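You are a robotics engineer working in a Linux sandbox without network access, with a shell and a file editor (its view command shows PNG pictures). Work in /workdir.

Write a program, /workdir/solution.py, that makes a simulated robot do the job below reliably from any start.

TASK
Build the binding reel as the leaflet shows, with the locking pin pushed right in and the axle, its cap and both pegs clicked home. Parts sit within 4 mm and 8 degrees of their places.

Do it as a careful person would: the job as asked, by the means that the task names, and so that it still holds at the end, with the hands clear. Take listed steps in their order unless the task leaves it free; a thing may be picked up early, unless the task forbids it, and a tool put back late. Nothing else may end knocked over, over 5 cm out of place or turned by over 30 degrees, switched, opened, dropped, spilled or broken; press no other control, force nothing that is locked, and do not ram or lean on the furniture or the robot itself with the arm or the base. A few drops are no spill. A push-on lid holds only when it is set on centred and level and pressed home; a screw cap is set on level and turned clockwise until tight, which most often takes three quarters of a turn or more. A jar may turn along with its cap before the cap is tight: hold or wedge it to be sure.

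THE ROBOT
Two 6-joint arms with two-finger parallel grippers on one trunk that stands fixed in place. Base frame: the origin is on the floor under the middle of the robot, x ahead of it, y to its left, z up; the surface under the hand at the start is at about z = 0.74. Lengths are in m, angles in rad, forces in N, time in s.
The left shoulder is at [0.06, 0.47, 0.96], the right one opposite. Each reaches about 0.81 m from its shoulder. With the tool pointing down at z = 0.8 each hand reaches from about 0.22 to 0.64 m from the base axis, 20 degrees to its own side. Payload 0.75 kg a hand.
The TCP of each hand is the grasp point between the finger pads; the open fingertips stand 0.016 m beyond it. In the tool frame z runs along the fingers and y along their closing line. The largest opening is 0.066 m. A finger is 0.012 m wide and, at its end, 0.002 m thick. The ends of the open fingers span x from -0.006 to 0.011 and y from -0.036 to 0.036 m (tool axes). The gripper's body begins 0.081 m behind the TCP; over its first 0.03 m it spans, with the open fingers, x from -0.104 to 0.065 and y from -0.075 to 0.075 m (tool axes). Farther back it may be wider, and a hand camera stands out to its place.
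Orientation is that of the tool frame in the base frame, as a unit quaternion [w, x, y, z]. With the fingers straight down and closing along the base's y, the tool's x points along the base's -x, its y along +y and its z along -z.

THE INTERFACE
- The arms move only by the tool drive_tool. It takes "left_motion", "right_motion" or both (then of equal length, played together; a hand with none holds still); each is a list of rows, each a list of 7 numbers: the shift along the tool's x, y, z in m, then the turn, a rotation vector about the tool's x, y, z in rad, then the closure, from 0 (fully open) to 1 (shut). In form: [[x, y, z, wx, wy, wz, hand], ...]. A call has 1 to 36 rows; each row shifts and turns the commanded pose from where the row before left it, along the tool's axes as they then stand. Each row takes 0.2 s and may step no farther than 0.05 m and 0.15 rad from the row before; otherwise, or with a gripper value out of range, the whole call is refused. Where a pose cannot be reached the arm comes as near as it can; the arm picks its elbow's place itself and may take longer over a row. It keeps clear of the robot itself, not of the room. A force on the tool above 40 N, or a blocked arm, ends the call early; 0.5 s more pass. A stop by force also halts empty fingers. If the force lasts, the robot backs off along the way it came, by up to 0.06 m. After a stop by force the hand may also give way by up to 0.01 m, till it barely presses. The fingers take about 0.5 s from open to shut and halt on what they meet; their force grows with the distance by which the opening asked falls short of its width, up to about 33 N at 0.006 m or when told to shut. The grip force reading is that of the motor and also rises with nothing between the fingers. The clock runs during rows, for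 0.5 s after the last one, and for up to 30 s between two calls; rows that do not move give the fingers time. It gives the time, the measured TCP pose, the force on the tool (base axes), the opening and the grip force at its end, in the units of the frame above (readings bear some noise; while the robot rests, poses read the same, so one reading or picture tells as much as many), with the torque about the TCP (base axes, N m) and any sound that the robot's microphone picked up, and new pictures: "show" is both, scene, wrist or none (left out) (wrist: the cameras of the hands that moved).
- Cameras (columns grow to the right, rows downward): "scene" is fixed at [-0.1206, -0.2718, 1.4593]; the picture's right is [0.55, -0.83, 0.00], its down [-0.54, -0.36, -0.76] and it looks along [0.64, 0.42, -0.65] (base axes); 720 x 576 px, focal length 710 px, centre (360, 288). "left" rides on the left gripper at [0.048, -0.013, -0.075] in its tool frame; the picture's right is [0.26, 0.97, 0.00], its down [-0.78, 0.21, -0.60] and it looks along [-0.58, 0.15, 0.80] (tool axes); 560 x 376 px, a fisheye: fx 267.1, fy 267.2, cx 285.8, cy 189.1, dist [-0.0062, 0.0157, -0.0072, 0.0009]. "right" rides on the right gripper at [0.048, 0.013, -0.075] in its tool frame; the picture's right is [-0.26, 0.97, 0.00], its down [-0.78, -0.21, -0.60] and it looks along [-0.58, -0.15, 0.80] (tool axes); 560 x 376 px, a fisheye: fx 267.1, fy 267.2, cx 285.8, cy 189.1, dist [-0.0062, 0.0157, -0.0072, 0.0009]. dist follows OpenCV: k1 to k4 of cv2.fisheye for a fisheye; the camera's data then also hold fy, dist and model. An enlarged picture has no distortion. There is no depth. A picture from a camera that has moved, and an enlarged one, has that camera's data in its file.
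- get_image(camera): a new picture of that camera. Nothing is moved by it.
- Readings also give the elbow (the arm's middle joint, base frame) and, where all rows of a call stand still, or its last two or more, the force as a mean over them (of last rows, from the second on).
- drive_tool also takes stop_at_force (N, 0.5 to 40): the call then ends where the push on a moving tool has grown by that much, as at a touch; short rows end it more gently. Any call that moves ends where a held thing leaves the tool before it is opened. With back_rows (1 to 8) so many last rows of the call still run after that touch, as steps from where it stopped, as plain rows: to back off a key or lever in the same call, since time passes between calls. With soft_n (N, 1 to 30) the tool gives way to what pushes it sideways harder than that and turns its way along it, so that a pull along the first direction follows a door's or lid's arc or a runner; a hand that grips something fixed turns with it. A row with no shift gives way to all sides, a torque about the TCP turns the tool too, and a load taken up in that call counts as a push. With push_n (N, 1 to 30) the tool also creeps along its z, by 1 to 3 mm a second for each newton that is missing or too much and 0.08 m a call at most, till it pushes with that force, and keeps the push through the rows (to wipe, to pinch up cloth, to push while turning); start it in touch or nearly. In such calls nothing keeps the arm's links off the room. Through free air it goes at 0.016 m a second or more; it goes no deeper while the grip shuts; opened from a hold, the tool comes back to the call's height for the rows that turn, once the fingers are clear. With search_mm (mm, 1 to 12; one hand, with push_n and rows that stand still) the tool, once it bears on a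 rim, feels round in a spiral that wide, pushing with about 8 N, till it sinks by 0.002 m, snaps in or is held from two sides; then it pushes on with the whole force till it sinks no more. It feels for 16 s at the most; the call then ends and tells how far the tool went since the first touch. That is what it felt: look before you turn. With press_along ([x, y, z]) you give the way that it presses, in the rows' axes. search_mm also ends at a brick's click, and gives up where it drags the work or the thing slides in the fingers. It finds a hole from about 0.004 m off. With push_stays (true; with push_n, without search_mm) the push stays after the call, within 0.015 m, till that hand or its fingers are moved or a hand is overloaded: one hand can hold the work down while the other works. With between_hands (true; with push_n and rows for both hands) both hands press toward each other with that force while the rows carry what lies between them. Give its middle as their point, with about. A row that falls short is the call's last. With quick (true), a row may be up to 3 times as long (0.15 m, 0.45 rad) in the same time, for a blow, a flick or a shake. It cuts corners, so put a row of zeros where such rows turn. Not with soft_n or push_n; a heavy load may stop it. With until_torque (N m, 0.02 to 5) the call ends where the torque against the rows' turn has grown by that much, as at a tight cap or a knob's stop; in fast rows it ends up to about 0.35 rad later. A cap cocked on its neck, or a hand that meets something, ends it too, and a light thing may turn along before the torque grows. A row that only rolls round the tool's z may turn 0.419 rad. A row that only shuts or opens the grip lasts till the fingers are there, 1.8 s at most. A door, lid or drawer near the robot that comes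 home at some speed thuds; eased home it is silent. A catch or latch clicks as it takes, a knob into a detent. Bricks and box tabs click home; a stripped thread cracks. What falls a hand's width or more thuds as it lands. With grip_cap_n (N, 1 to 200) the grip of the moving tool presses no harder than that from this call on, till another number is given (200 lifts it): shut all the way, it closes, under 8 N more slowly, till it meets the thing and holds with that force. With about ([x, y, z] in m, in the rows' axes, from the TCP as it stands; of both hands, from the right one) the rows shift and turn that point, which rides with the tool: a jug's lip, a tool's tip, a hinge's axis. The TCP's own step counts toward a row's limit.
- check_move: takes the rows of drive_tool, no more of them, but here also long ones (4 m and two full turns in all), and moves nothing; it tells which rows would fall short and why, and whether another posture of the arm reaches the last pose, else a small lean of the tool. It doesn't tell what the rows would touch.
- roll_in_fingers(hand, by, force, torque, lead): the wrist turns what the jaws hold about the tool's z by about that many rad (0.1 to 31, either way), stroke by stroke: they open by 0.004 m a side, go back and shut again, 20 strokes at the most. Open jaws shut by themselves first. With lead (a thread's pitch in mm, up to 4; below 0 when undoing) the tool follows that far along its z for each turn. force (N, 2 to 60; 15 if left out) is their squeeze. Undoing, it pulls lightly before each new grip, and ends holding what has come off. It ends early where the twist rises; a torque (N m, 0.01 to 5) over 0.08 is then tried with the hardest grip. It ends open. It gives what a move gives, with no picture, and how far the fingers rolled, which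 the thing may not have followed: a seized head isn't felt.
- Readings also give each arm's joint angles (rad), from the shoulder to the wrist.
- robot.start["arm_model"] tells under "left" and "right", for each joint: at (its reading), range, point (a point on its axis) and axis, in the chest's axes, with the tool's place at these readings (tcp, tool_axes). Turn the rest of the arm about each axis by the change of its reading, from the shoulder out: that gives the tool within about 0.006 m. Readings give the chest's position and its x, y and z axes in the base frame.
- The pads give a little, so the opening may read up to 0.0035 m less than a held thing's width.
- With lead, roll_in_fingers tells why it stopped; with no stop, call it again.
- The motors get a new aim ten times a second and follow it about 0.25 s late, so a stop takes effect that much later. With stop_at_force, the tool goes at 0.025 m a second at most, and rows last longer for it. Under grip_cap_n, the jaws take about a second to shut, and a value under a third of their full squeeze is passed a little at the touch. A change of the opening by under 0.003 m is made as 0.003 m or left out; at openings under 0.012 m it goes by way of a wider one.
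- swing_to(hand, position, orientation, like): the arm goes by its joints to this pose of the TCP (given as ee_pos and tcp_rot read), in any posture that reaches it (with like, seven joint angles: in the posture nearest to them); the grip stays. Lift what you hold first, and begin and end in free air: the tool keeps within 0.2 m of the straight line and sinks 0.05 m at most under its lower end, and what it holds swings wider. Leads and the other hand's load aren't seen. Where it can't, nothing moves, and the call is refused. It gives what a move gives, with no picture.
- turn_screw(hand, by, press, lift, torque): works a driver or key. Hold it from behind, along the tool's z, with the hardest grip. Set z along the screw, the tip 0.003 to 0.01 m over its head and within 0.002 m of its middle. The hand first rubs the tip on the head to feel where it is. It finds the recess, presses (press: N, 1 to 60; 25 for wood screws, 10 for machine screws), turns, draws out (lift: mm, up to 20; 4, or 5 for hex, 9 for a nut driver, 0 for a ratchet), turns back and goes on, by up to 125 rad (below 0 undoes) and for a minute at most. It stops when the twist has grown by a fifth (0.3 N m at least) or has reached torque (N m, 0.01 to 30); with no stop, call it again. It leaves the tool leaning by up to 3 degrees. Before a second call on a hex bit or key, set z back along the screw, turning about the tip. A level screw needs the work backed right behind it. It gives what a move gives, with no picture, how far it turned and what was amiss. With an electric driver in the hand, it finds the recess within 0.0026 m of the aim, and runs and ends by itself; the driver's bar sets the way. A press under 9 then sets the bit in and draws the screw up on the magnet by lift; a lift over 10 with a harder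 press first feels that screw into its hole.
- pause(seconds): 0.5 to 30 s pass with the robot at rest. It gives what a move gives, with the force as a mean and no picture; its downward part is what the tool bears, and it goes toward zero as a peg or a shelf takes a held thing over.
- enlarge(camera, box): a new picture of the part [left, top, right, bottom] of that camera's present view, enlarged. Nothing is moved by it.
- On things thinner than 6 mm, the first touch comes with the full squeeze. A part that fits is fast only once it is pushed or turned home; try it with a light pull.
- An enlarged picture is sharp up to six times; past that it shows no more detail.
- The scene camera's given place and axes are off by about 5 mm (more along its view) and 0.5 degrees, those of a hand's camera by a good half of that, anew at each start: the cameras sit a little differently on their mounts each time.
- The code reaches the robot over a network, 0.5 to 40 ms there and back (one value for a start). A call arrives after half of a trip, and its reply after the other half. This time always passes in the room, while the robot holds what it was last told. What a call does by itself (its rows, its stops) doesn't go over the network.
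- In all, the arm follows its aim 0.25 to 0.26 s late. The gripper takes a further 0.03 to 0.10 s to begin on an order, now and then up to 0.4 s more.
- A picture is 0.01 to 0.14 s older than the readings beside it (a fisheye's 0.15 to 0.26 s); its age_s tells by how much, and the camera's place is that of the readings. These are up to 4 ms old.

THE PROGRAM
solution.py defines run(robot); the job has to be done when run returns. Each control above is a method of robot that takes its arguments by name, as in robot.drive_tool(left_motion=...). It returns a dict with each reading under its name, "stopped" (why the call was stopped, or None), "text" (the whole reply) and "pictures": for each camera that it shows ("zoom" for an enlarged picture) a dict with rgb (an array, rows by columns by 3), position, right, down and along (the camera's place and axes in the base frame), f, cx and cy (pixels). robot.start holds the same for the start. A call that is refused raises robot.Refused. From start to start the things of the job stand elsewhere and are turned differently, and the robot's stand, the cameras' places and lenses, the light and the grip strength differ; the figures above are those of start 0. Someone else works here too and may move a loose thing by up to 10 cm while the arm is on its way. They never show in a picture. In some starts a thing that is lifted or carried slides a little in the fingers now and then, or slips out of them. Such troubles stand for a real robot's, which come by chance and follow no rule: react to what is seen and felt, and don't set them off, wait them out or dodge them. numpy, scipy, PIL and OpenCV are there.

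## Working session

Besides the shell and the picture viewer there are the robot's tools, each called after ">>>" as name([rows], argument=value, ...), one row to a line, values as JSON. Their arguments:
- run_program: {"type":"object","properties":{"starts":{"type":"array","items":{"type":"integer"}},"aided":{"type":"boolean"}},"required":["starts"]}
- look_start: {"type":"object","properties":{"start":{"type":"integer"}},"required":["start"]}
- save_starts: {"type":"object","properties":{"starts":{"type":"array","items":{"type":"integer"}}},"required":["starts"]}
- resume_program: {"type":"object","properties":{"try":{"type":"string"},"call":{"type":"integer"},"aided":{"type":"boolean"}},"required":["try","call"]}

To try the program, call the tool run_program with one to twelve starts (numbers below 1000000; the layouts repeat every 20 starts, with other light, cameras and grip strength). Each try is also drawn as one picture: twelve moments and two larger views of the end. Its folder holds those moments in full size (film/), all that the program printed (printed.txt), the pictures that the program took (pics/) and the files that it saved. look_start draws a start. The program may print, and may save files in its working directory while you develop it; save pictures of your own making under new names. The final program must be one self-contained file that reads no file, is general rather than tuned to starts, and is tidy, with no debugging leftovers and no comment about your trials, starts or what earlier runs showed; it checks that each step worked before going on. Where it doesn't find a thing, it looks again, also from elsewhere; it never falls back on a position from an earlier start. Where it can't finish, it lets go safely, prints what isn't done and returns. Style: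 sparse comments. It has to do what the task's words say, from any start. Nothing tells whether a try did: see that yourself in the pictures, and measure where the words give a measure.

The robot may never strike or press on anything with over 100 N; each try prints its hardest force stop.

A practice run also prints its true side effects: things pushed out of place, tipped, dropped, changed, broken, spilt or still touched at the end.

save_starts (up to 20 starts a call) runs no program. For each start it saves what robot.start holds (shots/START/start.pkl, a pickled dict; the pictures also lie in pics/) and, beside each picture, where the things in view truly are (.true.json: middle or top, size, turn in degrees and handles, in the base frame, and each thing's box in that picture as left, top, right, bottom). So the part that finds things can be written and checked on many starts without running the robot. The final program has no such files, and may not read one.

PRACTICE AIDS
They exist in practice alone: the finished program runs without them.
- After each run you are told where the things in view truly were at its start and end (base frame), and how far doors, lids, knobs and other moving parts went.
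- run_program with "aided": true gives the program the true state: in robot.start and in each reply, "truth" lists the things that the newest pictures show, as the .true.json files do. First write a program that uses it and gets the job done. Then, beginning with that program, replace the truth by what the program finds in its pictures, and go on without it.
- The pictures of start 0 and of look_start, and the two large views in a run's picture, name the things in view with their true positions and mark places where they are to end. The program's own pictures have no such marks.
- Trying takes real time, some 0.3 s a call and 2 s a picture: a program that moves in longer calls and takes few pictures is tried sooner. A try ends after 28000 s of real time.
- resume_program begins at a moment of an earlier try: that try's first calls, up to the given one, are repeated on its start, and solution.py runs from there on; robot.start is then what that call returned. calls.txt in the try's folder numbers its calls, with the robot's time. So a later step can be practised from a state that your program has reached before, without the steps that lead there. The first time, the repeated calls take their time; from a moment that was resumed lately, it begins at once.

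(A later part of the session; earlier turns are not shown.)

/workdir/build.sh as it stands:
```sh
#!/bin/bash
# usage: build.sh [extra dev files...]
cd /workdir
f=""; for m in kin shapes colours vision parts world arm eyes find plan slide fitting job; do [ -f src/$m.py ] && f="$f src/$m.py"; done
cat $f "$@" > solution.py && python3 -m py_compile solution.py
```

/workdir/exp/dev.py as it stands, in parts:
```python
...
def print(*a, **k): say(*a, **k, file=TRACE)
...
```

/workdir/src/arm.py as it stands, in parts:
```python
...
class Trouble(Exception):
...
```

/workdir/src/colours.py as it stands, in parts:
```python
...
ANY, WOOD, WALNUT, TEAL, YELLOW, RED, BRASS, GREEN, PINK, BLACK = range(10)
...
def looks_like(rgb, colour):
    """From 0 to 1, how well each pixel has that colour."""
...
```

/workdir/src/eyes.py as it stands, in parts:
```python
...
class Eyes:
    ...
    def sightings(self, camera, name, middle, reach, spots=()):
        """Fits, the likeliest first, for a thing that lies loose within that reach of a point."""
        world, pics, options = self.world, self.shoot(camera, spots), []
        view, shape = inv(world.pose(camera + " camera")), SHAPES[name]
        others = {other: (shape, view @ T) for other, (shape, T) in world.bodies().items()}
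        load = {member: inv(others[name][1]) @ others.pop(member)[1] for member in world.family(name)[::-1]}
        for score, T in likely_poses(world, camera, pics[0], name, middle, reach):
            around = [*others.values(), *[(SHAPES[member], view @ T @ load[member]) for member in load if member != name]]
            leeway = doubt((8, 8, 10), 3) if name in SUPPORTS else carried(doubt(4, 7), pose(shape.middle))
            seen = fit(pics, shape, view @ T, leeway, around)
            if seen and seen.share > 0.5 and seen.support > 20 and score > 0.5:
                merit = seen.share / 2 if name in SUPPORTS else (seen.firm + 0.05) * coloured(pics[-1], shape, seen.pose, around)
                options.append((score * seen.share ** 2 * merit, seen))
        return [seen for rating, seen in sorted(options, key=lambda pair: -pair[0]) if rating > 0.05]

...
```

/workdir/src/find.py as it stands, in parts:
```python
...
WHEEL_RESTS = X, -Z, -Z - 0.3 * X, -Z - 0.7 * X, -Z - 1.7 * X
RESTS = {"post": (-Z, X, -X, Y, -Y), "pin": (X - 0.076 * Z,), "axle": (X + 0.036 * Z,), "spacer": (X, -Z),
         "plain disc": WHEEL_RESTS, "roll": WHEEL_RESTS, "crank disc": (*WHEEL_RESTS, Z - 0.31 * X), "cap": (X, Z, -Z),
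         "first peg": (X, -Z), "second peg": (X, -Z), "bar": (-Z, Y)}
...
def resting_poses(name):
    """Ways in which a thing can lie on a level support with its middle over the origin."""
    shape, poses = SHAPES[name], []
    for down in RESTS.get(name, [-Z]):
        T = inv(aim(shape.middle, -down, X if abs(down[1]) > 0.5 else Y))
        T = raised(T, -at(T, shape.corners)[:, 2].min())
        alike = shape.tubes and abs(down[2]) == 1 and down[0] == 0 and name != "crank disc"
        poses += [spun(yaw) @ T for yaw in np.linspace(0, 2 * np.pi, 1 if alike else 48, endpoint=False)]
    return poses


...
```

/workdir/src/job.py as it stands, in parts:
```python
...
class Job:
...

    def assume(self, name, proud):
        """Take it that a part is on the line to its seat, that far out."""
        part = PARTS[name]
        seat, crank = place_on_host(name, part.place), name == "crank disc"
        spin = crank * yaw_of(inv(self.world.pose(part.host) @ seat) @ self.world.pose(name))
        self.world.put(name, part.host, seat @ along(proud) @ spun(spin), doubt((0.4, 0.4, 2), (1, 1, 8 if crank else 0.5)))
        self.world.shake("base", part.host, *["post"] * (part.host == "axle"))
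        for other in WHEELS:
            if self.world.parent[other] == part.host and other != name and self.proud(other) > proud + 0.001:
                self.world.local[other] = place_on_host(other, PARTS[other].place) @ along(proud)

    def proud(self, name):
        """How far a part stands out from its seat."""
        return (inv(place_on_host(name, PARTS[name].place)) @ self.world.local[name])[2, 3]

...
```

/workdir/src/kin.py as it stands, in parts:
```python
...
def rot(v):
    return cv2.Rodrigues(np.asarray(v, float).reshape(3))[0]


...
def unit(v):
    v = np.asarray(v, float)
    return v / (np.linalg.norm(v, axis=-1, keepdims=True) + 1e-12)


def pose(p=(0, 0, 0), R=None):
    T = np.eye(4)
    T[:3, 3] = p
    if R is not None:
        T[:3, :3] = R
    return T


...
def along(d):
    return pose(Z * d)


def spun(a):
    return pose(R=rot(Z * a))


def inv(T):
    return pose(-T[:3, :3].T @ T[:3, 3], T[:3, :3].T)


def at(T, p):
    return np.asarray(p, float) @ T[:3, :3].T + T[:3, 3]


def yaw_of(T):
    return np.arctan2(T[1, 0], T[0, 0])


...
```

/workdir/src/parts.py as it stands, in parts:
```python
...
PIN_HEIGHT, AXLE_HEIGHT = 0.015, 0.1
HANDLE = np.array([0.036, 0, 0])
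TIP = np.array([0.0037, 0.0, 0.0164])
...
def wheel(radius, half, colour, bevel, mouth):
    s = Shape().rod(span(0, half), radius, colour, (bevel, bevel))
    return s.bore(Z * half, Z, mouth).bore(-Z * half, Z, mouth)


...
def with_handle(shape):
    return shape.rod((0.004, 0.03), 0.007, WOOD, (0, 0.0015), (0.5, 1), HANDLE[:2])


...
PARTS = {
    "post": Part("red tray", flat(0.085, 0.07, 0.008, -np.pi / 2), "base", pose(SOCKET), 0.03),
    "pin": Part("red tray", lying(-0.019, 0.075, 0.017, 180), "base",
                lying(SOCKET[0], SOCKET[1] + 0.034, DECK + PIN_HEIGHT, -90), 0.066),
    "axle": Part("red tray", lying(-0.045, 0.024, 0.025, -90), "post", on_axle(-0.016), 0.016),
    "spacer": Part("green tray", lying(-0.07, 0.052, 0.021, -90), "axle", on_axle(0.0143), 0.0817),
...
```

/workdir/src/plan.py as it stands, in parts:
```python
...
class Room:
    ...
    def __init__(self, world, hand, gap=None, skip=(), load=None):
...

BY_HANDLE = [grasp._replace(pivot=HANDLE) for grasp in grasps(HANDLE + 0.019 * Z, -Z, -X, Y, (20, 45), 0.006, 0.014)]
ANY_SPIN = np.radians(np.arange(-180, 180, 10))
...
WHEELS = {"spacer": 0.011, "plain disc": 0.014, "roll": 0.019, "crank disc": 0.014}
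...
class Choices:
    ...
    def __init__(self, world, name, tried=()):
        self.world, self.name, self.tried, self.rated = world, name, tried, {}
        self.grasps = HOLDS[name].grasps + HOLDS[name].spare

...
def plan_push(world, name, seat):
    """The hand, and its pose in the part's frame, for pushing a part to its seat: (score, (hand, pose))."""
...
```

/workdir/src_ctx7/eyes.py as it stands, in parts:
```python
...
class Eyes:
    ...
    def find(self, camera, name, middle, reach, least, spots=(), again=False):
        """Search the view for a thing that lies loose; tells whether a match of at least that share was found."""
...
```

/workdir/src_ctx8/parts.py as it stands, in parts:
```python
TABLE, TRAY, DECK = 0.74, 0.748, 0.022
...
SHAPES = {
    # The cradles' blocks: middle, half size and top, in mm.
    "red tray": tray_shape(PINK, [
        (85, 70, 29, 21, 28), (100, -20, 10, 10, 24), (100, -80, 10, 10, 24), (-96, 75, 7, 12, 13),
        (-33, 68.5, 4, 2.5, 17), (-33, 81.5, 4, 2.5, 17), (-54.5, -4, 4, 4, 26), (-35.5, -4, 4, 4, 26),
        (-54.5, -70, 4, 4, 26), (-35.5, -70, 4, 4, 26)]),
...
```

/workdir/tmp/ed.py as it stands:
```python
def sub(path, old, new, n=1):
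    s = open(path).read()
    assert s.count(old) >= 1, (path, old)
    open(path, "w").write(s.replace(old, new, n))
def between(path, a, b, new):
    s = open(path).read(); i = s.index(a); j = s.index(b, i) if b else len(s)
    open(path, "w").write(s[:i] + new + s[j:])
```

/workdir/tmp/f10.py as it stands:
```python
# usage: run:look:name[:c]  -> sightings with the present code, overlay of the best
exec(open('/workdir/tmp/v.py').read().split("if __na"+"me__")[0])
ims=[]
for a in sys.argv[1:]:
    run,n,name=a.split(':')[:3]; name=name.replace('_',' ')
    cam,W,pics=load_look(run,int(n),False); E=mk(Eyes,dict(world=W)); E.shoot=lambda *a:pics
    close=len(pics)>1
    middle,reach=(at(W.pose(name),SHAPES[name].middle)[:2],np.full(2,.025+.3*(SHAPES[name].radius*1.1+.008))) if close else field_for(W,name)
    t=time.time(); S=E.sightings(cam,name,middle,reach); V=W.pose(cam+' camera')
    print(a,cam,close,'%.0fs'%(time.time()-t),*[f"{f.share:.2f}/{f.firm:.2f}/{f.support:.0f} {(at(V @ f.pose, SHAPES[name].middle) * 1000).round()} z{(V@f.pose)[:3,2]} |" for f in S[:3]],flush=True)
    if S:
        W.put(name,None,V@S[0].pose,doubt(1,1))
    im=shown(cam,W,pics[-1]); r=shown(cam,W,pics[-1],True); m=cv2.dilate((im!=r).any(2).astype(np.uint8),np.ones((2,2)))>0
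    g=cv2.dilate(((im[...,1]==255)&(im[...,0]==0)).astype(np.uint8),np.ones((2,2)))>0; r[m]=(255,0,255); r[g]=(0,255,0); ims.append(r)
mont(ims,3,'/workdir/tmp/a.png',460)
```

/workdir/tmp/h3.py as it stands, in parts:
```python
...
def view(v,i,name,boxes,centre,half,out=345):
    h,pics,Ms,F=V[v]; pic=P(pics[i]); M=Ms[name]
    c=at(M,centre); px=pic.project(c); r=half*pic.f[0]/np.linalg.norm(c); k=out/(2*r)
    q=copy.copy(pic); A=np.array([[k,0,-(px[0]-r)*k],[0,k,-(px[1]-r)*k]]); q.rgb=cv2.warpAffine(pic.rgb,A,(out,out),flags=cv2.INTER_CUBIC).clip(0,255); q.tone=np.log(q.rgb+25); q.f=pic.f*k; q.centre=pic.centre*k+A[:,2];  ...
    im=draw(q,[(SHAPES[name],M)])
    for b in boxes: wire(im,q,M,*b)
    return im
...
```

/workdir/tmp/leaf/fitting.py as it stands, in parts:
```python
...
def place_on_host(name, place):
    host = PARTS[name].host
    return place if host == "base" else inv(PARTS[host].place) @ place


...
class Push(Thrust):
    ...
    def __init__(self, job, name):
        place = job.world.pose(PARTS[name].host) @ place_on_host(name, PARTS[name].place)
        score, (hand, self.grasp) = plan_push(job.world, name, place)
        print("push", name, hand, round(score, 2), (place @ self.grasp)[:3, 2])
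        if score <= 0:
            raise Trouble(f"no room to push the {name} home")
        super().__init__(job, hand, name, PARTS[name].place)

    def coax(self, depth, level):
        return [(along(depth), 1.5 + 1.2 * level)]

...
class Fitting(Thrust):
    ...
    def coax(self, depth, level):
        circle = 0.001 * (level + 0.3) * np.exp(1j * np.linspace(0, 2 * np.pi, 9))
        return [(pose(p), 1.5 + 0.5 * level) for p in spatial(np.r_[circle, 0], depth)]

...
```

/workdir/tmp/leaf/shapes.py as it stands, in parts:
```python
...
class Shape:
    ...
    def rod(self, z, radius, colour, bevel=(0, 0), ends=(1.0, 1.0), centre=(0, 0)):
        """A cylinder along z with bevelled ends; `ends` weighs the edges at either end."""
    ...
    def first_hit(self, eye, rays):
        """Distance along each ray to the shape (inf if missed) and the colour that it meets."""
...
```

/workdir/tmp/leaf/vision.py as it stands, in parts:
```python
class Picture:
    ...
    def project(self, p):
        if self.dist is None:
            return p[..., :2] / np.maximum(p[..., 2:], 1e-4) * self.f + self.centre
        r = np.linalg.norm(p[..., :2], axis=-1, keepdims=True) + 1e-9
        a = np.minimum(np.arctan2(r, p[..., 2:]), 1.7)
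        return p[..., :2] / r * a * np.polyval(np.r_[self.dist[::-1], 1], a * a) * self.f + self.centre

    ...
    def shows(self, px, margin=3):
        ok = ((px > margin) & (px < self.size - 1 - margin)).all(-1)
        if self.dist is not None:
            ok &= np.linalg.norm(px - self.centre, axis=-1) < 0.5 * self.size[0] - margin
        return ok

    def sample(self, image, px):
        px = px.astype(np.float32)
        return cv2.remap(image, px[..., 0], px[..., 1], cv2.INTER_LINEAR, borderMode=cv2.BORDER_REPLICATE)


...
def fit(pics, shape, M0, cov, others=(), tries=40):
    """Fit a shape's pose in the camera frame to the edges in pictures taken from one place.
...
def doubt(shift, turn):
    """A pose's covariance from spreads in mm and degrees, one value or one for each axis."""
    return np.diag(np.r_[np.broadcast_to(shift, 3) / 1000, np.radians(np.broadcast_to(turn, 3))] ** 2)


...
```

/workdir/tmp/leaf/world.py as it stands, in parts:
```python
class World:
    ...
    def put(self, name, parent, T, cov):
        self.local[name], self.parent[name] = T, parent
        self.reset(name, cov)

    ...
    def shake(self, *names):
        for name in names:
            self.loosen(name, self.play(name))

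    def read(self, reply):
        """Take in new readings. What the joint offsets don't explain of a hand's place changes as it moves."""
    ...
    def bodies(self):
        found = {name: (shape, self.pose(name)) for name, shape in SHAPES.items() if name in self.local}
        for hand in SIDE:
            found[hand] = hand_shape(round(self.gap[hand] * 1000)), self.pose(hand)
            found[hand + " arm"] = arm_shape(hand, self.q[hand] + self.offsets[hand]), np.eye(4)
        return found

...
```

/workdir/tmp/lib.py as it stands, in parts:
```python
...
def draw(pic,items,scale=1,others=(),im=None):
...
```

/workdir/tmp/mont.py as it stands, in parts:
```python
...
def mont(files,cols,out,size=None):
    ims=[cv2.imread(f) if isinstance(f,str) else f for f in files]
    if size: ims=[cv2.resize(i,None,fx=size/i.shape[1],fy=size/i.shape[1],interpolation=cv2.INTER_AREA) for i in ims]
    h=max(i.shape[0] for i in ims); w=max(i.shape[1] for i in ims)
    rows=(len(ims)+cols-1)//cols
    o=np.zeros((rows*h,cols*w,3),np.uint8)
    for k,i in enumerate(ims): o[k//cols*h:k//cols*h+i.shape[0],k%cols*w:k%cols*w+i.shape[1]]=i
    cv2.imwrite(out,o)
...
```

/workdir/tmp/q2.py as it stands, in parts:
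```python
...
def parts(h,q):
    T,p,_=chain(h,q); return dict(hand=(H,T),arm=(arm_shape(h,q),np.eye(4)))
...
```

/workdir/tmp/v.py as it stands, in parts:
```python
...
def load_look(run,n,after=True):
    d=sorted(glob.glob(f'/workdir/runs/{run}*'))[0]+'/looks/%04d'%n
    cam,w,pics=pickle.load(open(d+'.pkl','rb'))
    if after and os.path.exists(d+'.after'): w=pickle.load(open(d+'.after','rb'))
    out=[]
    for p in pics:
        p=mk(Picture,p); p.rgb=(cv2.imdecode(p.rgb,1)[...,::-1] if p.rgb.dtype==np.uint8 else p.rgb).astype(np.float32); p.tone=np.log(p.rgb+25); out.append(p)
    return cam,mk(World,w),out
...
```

View /workdir/tmp/a.png

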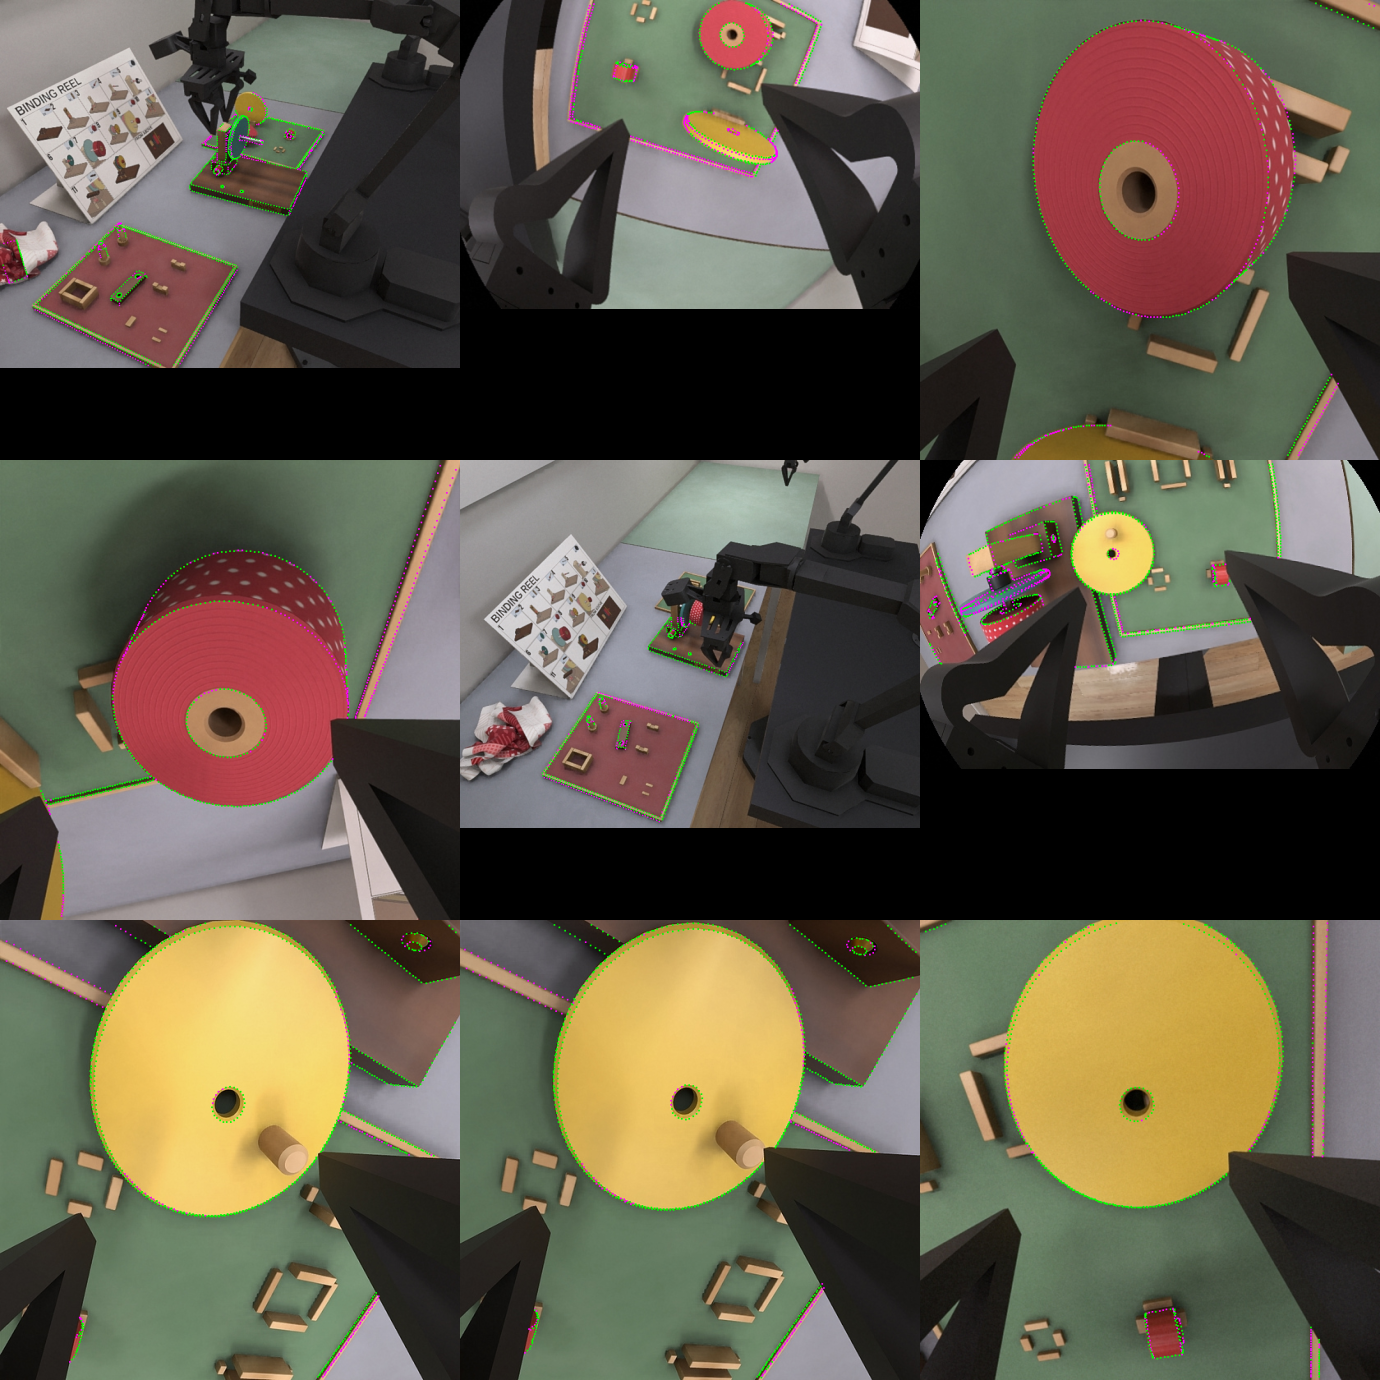

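```bash
cd /workdir; cat > tmp/e.py <<'EOF'
exec(open('tmp/ed.py').read())
F,E='src/find.py','src/eyes.py'
sub(F,'''"crank disc": (*WHEEL_RESTS, Z - 0.31 * X), ''','''"crank disc": WHEEL_RESTS, ''')
sub(F,''' and down[0] == 0 and name != "crank disc"''',''' and down[0] == 0''')
open(F,'a').write('''

def turned_to_handle(pic, view, M, others):
    """The crank disc's pose, turned and flipped to where its handle shows or else lies hidden near the ground."""
    points, options = SHAPES["crank disc"].solids[1].points, []
    points = np.vstack([points, (points + points.mean(0)) / 2])
    for flip, spin in itertools.product((0, np.pi), np.arange(48) * np.pi / 24):
        N = M @ pose(R=rot(X * flip)) @ spun(spin)
        c = at(N, points)
        shown = pic.shows(pic.project(c))
        for shape, T in [(SHAPES["plain disc"], M), *others]:
            shown &= shape.first_hit(inv(T)[:3, 3], unit(c) @ T[:3, :3])[0] > np.linalg.norm(c, axis=1) - 0.002
        rgb = pic.sample(pic.rgb, pic.project(c)[None])
        evidence = np.mean(shown * (2 * looks_like(rgb, WOOD) - looks_like(rgb, YELLOW) - 1))
        options.append((evidence - abs(at(inv(view), c)[:, 2].min() - TRAY), N))
    return max(options, key=lambda pair: pair[0])[1]
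''')
sub(E,'''            seen = fit(pics, shape, view @ T, leeway, around)
''','''            seen = fit(pics, shape, view @ T, leeway, around)
            if seen and seen.share > 0.5 and name == "crank disc":
                seen = fit(pics, shape, turned_to_handle(pics[-1], view, seen.pose, around), leeway, around)
''')
EOF
python3 tmp/e.py; rm -f tmp/a.png; python3 tmp/f10.py 041_start75:631:crank_disc 041_start75:638:crank_disc 041_start75:664:crank_disc 041_start63:579:crank_disc 041_start63:571:crank_disc 041_start70:591:crank_disc
```

```text
041_start75:631:crank_disc right False 29s 0.96/0.95/137 [464.  15. 748.] z[-0.1   0.34 -0.94] | 0.96/0.95/149 [464.  15. 748.] z[-0.1   0.31 -0.94] | 0.95/0.94/136 [464.  15. 748.] z[-0.1   0.33 -0.94] |
041_start75:638:crank_disc right True 16s 0.83/0.79/756 [463.   9. 773.] z[-0.02 -0.15  0.99] | 0.83/0.79/756 [463.   9. 773.] z[-0.02 -0.15  0.99] | 0.83/0.79/759 [463.   9. 773.] z[-0.02 -0.15  0.99] |
041_start75:664:crank_disc right True 14s 0.86/0.83/775 [467.  11. 773.] z[-0.02 -0.15  0.99] | 0.86/0.84/775 [467.  11. 773.] z[-0.02 -0.15  0.99] | 0.86/0.83/774 [467.  11. 773.] z[-0.02 -0.15  0.99] |
041_start63:579:crank_disc right True 9s 0.85/0.77/572 [ 546. -154.  761.] z[ 0.36 -0.13 -0.92] | 0.85/0.77/568 [ 546. -154.  761.] z[ 0.36 -0.13 -0.92] | 0.85/0.77/570 [ 546. -154.  761.] z[ 0.36 -0.13 -0.92] |
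041_start63:571:crank_disc scene False 21s 0.84/0.77/136 [ 540. -156.  768.] z[ 0.34 -0.15 -0.93] | 0.84/0.75/132 [ 537. -151.  783.] z[ 0.75  0.41 -0.52] | 0.82/0.75/128 [ 547. -154.  758.] z[ 0.36 -0.12 -0.93] |
041_start70:591:crank_disc right True 9s 0.83/0.70/717 [ 451. -116.  803.] z[-0.04 -1.    0.  ] | 0.83/0.71/718 [ 451. -116.  803.] z[-0.04 -1.    0.  ] | 0.83/0.71/717 [ 451. -116.  803.] z[-0.04 -1.    0.  ] |
```

View /workdir/tmp/a.png

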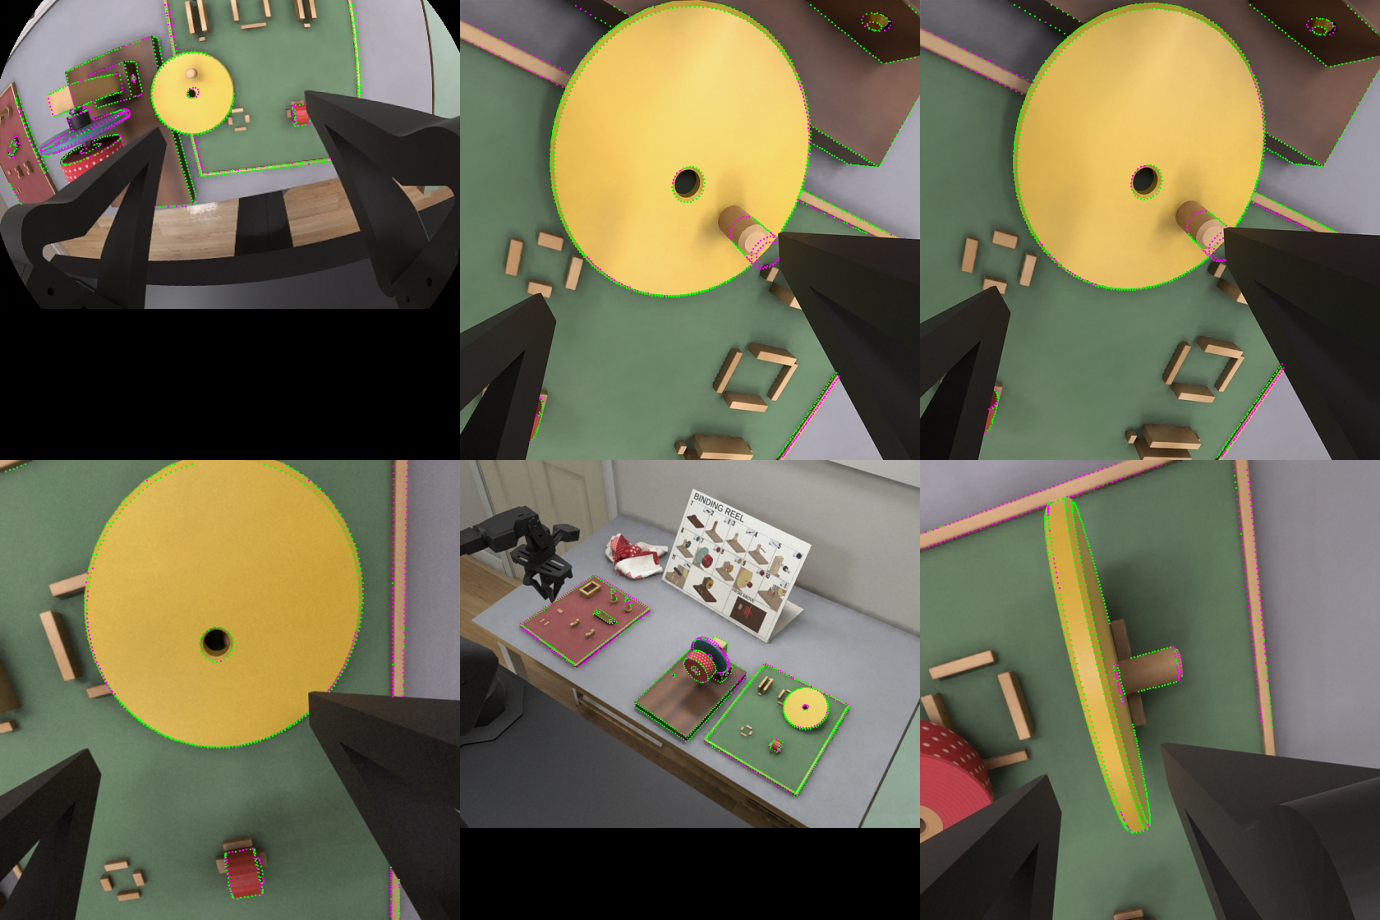

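```bash
cd /workdir; cat > tmp/f11.py <<'EOF'
exec(open('/workdir/tmp/v.py').read().split("if __na"+"me__")[0])
name='crank disc'; cases=[]
for run,n in (('041_start75',638),('041_start75',664),('041_start70',591),('041_start70',611),('041_start70',642)):
    cam,W,pics=load_look(run,n,True); view=inv(W.pose(cam+' camera')); B={o:(s,view@T) for o,(s,T) in W.bodies().items()}; M=B.pop(name)[1]
    cases.append((pics,turned_to_handle(pics[-1],view,M,list(B.values())),list(B.values())))
for r,h,rad in [(r,h,.007) for r in (.030,.032,.034,.036) for h in (.028,.03)]+[(.033,.029,.0065),(.033,.029,.007),(.033,.029,.0075)]:
    S=wheel(0.055, 0.004, YELLOW, 0.0015, 0.007).rod((0.004, h), rad, WOOD, (0, 0.0015), (0.5, 1), (r,0))
    print(r,h,rad,[round(fit(p,S,M,doubt(1,(1,1,6)),o).share,2) for p,M,o in cases],flush=True)
EOF
python3 tmp/f11.py
```

```text
0.03 0.028 0.007 [np.float64(0.87), np.float64(0.87), np.float64(0.82), np.float64(0.68), np.float64(0.74)]
0.03 0.03 0.007 [np.float64(0.83), np.float64(0.85), np.float64(0.83), np.float64(0.68), np.float64(0.74)]
0.032 0.028 0.007 [np.float64(0.84), np.float64(0.87), np.float64(0.83), np.float64(0.71), np.float64(0.73)]
0.032 0.03 0.007 [np.float64(0.82), np.float64(0.86), np.float64(0.84), np.float64(0.71), np.float64(0.74)]
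0.034 0.028 0.007 [np.float64(0.82), np.float64(0.86), np.float64(0.83), np.float64(0.71), np.float64(0.73)]
0.034 0.03 0.007 [np.float64(0.83), np.float64(0.86), np.float64(0.84), np.float64(0.72), np.float64(0.75)]
0.036 0.028 0.007 [np.float64(0.82), np.float64(0.86), np.float64(0.82), np.float64(0.7), np.float64(0.72)]
0.036 0.03 0.007 [np.float64(0.83), np.float64(0.86), np.float64(0.83), np.float64(0.72), np.float64(0.74)]
0.033 0.029 0.0065 [np.float64(0.81), np.float64(0.85), np.float64(0.84), np.float64(0.74), np.float64(0.77)]
0.033 0.029 0.007 [np.float64(0.82), np.float64(0.86), np.float64(0.83), np.float64(0.7), np.float64(0.73)]
0.033 0.029 0.0075 [np.float64(0.8), np.float64(0.82), np.float64(0.8), np.float64(0.71), np.float64(0.72)]
```

```bash
cd /workdir; cat > tmp/f12.py <<'EOF'
exec(open('/workdir/tmp/v.py').read().split("if __na"+"me__")[0])
name='crank disc'; ims=[]
for r,h,rad in [(.036,.03,.007),(.034,.028,.0063)]:
  for run,n in (('041_start75',638),('041_start70',591),('041_start70',611),('041_start70',642)):
    cam,W,pics=load_look(run,n,True); view=inv(W.pose(cam+' camera')); B={o:(s,view@T) for o,(s,T) in W.bodies().items()}; M=B.pop(name)[1]; o=list(B.values())
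    M=turned_to_handle(pics[-1],view,M,o)
    S=wheel(0.055, 0.004, YELLOW, 0.0015, 0.007).rod((0.004, h), rad, WOOD, (0, 0.0015), (0.5, 1), (r,0))
    M=fit(pics,S,M,doubt(1,(1,1,6)),o).pose; p=pics[-1]
    im=draw(p,[(S,M)],3,o); c=(p.project(at(M,(.035,0,.015)))*3).astype(int); k=int(.025/np.linalg.norm(at(M,HANDLE))*p.f[0]*3)
    ims.append(im[max(c[1]-k,0):c[1]+k,max(c[0]-k,0):c[0]+k])
mont(ims,4,'/workdir/tmp/a.png',345)
EOF
rm -f tmp/a.png; python3 tmp/f12.py
```

```text
(no output)
```

View /workdir/tmp/a.png

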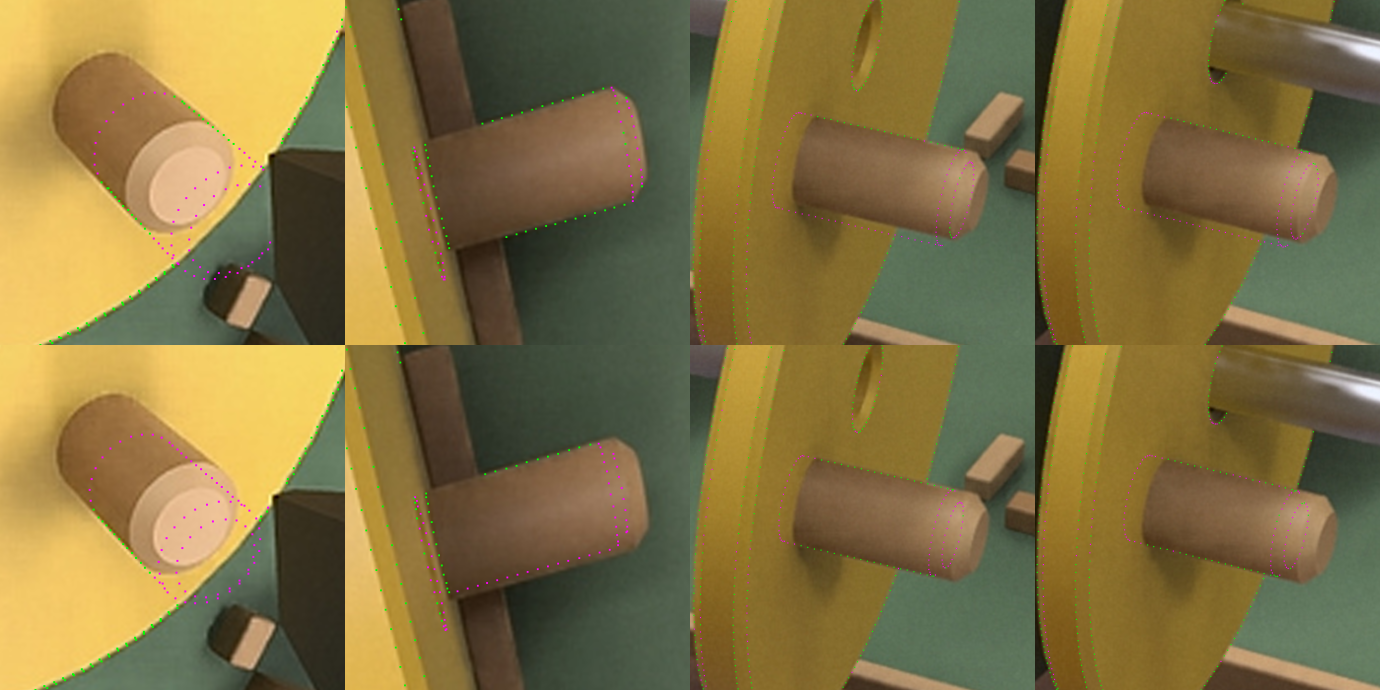

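```bash
cd /workdir; sed -i 's/^for r,h,rad in .*/for r,h,rad in [(r,h,rad) for r in (.027,.028,.029,.030) for h in (.030,.032,.034) for rad in (.0065,.007)]:/; s/round(fit(p,S,M,doubt(1,(1,1,6)),o).share,2)/round(float(fit(p,S,M,doubt(1,(1,1,9)),o).share),2)/' tmp/f11.py; python3 tmp/f11.py
```

```text
0.027 0.03 0.0065 [0.92, 0.91, 0.86, 0.69, 0.81]
0.027 0.03 0.007 [0.86, 0.87, 0.82, 0.69, 0.69]
0.027 0.032 0.0065 [0.89, 0.9, 0.83, 0.69, 0.78]
0.027 0.032 0.007 [0.84, 0.85, 0.8, 0.67, 0.69]
0.027 0.034 0.0065 [0.86, 0.88, 0.82, 0.67, 0.76]
0.027 0.034 0.007 [0.81, 0.83, 0.79, 0.67, 0.71]
0.028 0.03 0.0065 [0.89, 0.9, 0.86, 0.69, 0.79]
0.028 0.03 0.007 [0.87, 0.86, 0.82, 0.73, 0.74]
0.028 0.032 0.0065 [0.86, 0.87, 0.83, 0.74, 0.76]
0.028 0.032 0.007 [0.83, 0.84, 0.8, 0.7, 0.71]
0.028 0.034 0.0065 [0.84, 0.87, 0.82, 0.67, 0.75]
0.028 0.034 0.007 [0.81, 0.86, 0.79, 0.68, 0.71]
0.029 0.03 0.0065 [0.87, 0.87, 0.85, 0.76, 0.78]
0.029 0.03 0.007 [0.85, 0.85, 0.82, 0.72, 0.74]
0.029 0.032 0.0065 [0.85, 0.88, 0.83, 0.68, 0.76]
0.029 0.032 0.007 [0.83, 0.86, 0.8, 0.68, 0.73]
0.029 0.034 0.0065 [0.83, 0.87, 0.82, 0.67, 0.75]
0.029 0.034 0.007 [0.82, 0.85, 0.79, 0.67, 0.72]
0.03 0.03 0.0065 [0.85, 0.88, 0.85, 0.74, 0.77]
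0.03 0.03 0.007 [0.83, 0.86, 0.83, 0.71, 0.74]
0.03 0.032 0.0065 [0.83, 0.86, 0.83, 0.73, 0.76]
0.03 0.032 0.007 [0.82, 0.85, 0.81, 0.7, 0.73]
0.03 0.034 0.0065 [0.82, 0.87, 0.82, 0.68, 0.76]
0.03 0.034 0.007 [0.82, 0.86, 0.8, 0.68, 0.72]
```

```bash
cd /workdir; sed -i 's/^for r,h,rad in .*/for r,h,rad in [(r,h,rad) for r in (.024,.025,.026,.027) for h in (.028,.029,.030) for rad in (.006,.0065)]:/' tmp/f11.py; sed -i 's/HANDLE = np.array(\[0.036/HANDLE = np.array([0.027/' src/parts.py; python3 tmp/f11.py
```

```text
0.024 0.028 0.006 [0.87, 0.87, 0.82, 0.7, 0.75]
0.024 0.028 0.0065 [0.86, 0.86, 0.83, 0.7, 0.79]
0.024 0.029 0.006 [0.87, 0.87, 0.81, 0.7, 0.76]
0.024 0.029 0.0065 [0.87, 0.87, 0.83, 0.78, 0.78]
0.024 0.03 0.006 [0.87, 0.86, 0.83, 0.7, 0.75]
0.024 0.03 0.0065 [0.87, 0.87, 0.85, 0.71, 0.76]
0.025 0.028 0.006 [0.87, 0.87, 0.82, 0.73, 0.75]
0.025 0.028 0.0065 [0.88, 0.88, 0.83, 0.69, 0.76]
0.025 0.029 0.006 [0.87, 0.86, 0.81, 0.75, 0.76]
0.025 0.029 0.0065 [0.87, 0.87, 0.82, 0.76, 0.79]
0.025 0.03 0.006 [0.88, 0.88, 0.84, 0.73, 0.75]
0.025 0.03 0.0065 [0.88, 0.87, 0.85, 0.7, 0.76]
0.026 0.028 0.006 [0.86, 0.86, 0.82, 0.74, 0.76]
0.026 0.028 0.0065 [0.86, 0.86, 0.83, 0.77, 0.78]
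0.026 0.029 0.006 [0.88, 0.87, 0.81, 0.73, 0.76]
0.026 0.029 0.0065 [0.89, 0.89, 0.83, 0.77, 0.79]
0.026 0.03 0.006 [0.9, 0.89, 0.84, 0.75, 0.77]
0.026 0.03 0.0065 [0.92, 0.9, 0.86, 0.78, 0.77]
0.027 0.028 0.006 [0.89, 0.87, 0.82, 0.73, 0.76]
0.027 0.028 0.0065 [0.9, 0.9, 0.83, 0.76, 0.79]
0.027 0.029 0.006 [0.9, 0.88, 0.81, 0.73, 0.76]
0.027 0.029 0.0065 [0.93, 0.92, 0.83, 0.75, 0.79]
0.027 0.03 0.006 [0.9, 0.89, 0.84, 0.77, 0.78]
0.027 0.03 0.0065 [0.92, 0.91, 0.86, 0.77, 0.81]
```

```bash
cd /workdir; cat > tmp/e.py <<'EOF'
exec(open('tmp/ed.py').read())
sub('src/parts.py','(0.004, 0.03), 0.007, WOOD','(0.004, 0.03), 0.0065, WOOD')
sub('src/plan.py','(20, 45), 0.006, 0.014)]','(20, 45), 0.006, 0.013)]')
J='src/job.py'
between(J,'        seat, crank = place_on_host','        self.world.shake("base", part.host','''        seat = place_on_host(name, part.place) @ self.spin(name)
        self.world.put(name, part.host, seat @ along(proud), doubt((0.4, 0.4, 2), (1, 1, 8 if name in WHEELS else 0.5)))
''')
sub(J,'''    def assume(self, name, proud):''','''    def spin(self, name):
        """How a part is turned about its line, where that matters."""
        seat = self.world.pose(PARTS[name].host) @ place_on_host(name, PARTS[name].place)
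        return spun((name == "crank disc") * yaw_of(inv(seat) @ self.world.pose(name)))

    def assume(self, name, proud):''')
sub(J,'''self.world.local[other] = place_on_host(other, PARTS[other].place) @ along(proud)''','''self.world.local[other] = self.world.local[other] @ along(proud - self.proud(other))''')
between('src/fitting.py','        place = job.world.pose(PARTS[name].host) @ place_on_host(name, PARTS[name].place)','    def coax(self, depth, level):\n        return [(along','''        place = PARTS[name].place @ job.spin(name)
        score, (hand, self.grasp) = plan_push(job.world, name, job.world.pose(PARTS[name].host) @ place_on_host(name, place))
        print("push", name, hand, round(score, 2))
        if score <= 0:
            raise Trouble(f"no room to push the {name} home")
        super().__init__(job, hand, name, place)

''')
EOF
python3 tmp/e.py; ./build.sh exp/dev.py; (python3 tmp/p5.py 8 "crank disc" roll > tmp/o1.txt 2>&1 & python3 tmp/p4.py 0 12 > tmp/o2.txt 2>&1; wait); cat tmp/o1.txt tmp/o2.txt
```

```text
crank disc: R0.9 R0.4 R0.3 R0.3 L0.9 R0.4 R0.8 R0.8 34s
roll: R0.3 RL0.4 RL0.4 L0.4 R0.2 L0.4 RL0.4 R0.3 21s
0 [0.45 0.13] 174.0 posL1.1/0.8 pl0.8 | pinL0.5/0.5 pl0.4 | axlL1.3/1.0 pl0.9 HD3.4 HD1.4 | spaR1.2/0.5 pl0.4 | plaR1.0/0.7 pl0.4 | rolR1.1/0.3 pl0.7 | craR1.3/0.4 pl0.6 | capR1.1/0.4 pl0.5 HD3.8 HD0.5 | firL1.2/0.8 pl0.9 | secL1.2/0.8 pl0.9 | barL0.7/0.5 pl0.9 | 88s
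12 [0.43 0.21] -179.0 posL1.3/1.0 pl0.9 | pinL0.6/0.5 pl0.5 | axlL1.3/1.0 pl0.8 HD2.8 HD0.8 | spaL0.6/0.5 pl0.4 | plaL0.8/0.9 pl0.4 | rolR0.7/0.2 pl0.7 | craR1.1/0.3 pl0.6 | capR1.1/0.3 pl0.5 HD4.0 HD0.3 | firL1.3/0.8 pl0.9 | secL1.2/0.8 pl0.9 | barL0.7/0.5 pl0.9 | 72s
```

```bash
cd /workdir; rm -rf src_ctx9; cp -r src src_ctx9; ./build.sh exp/dev.py
```

```text
(no output)
```

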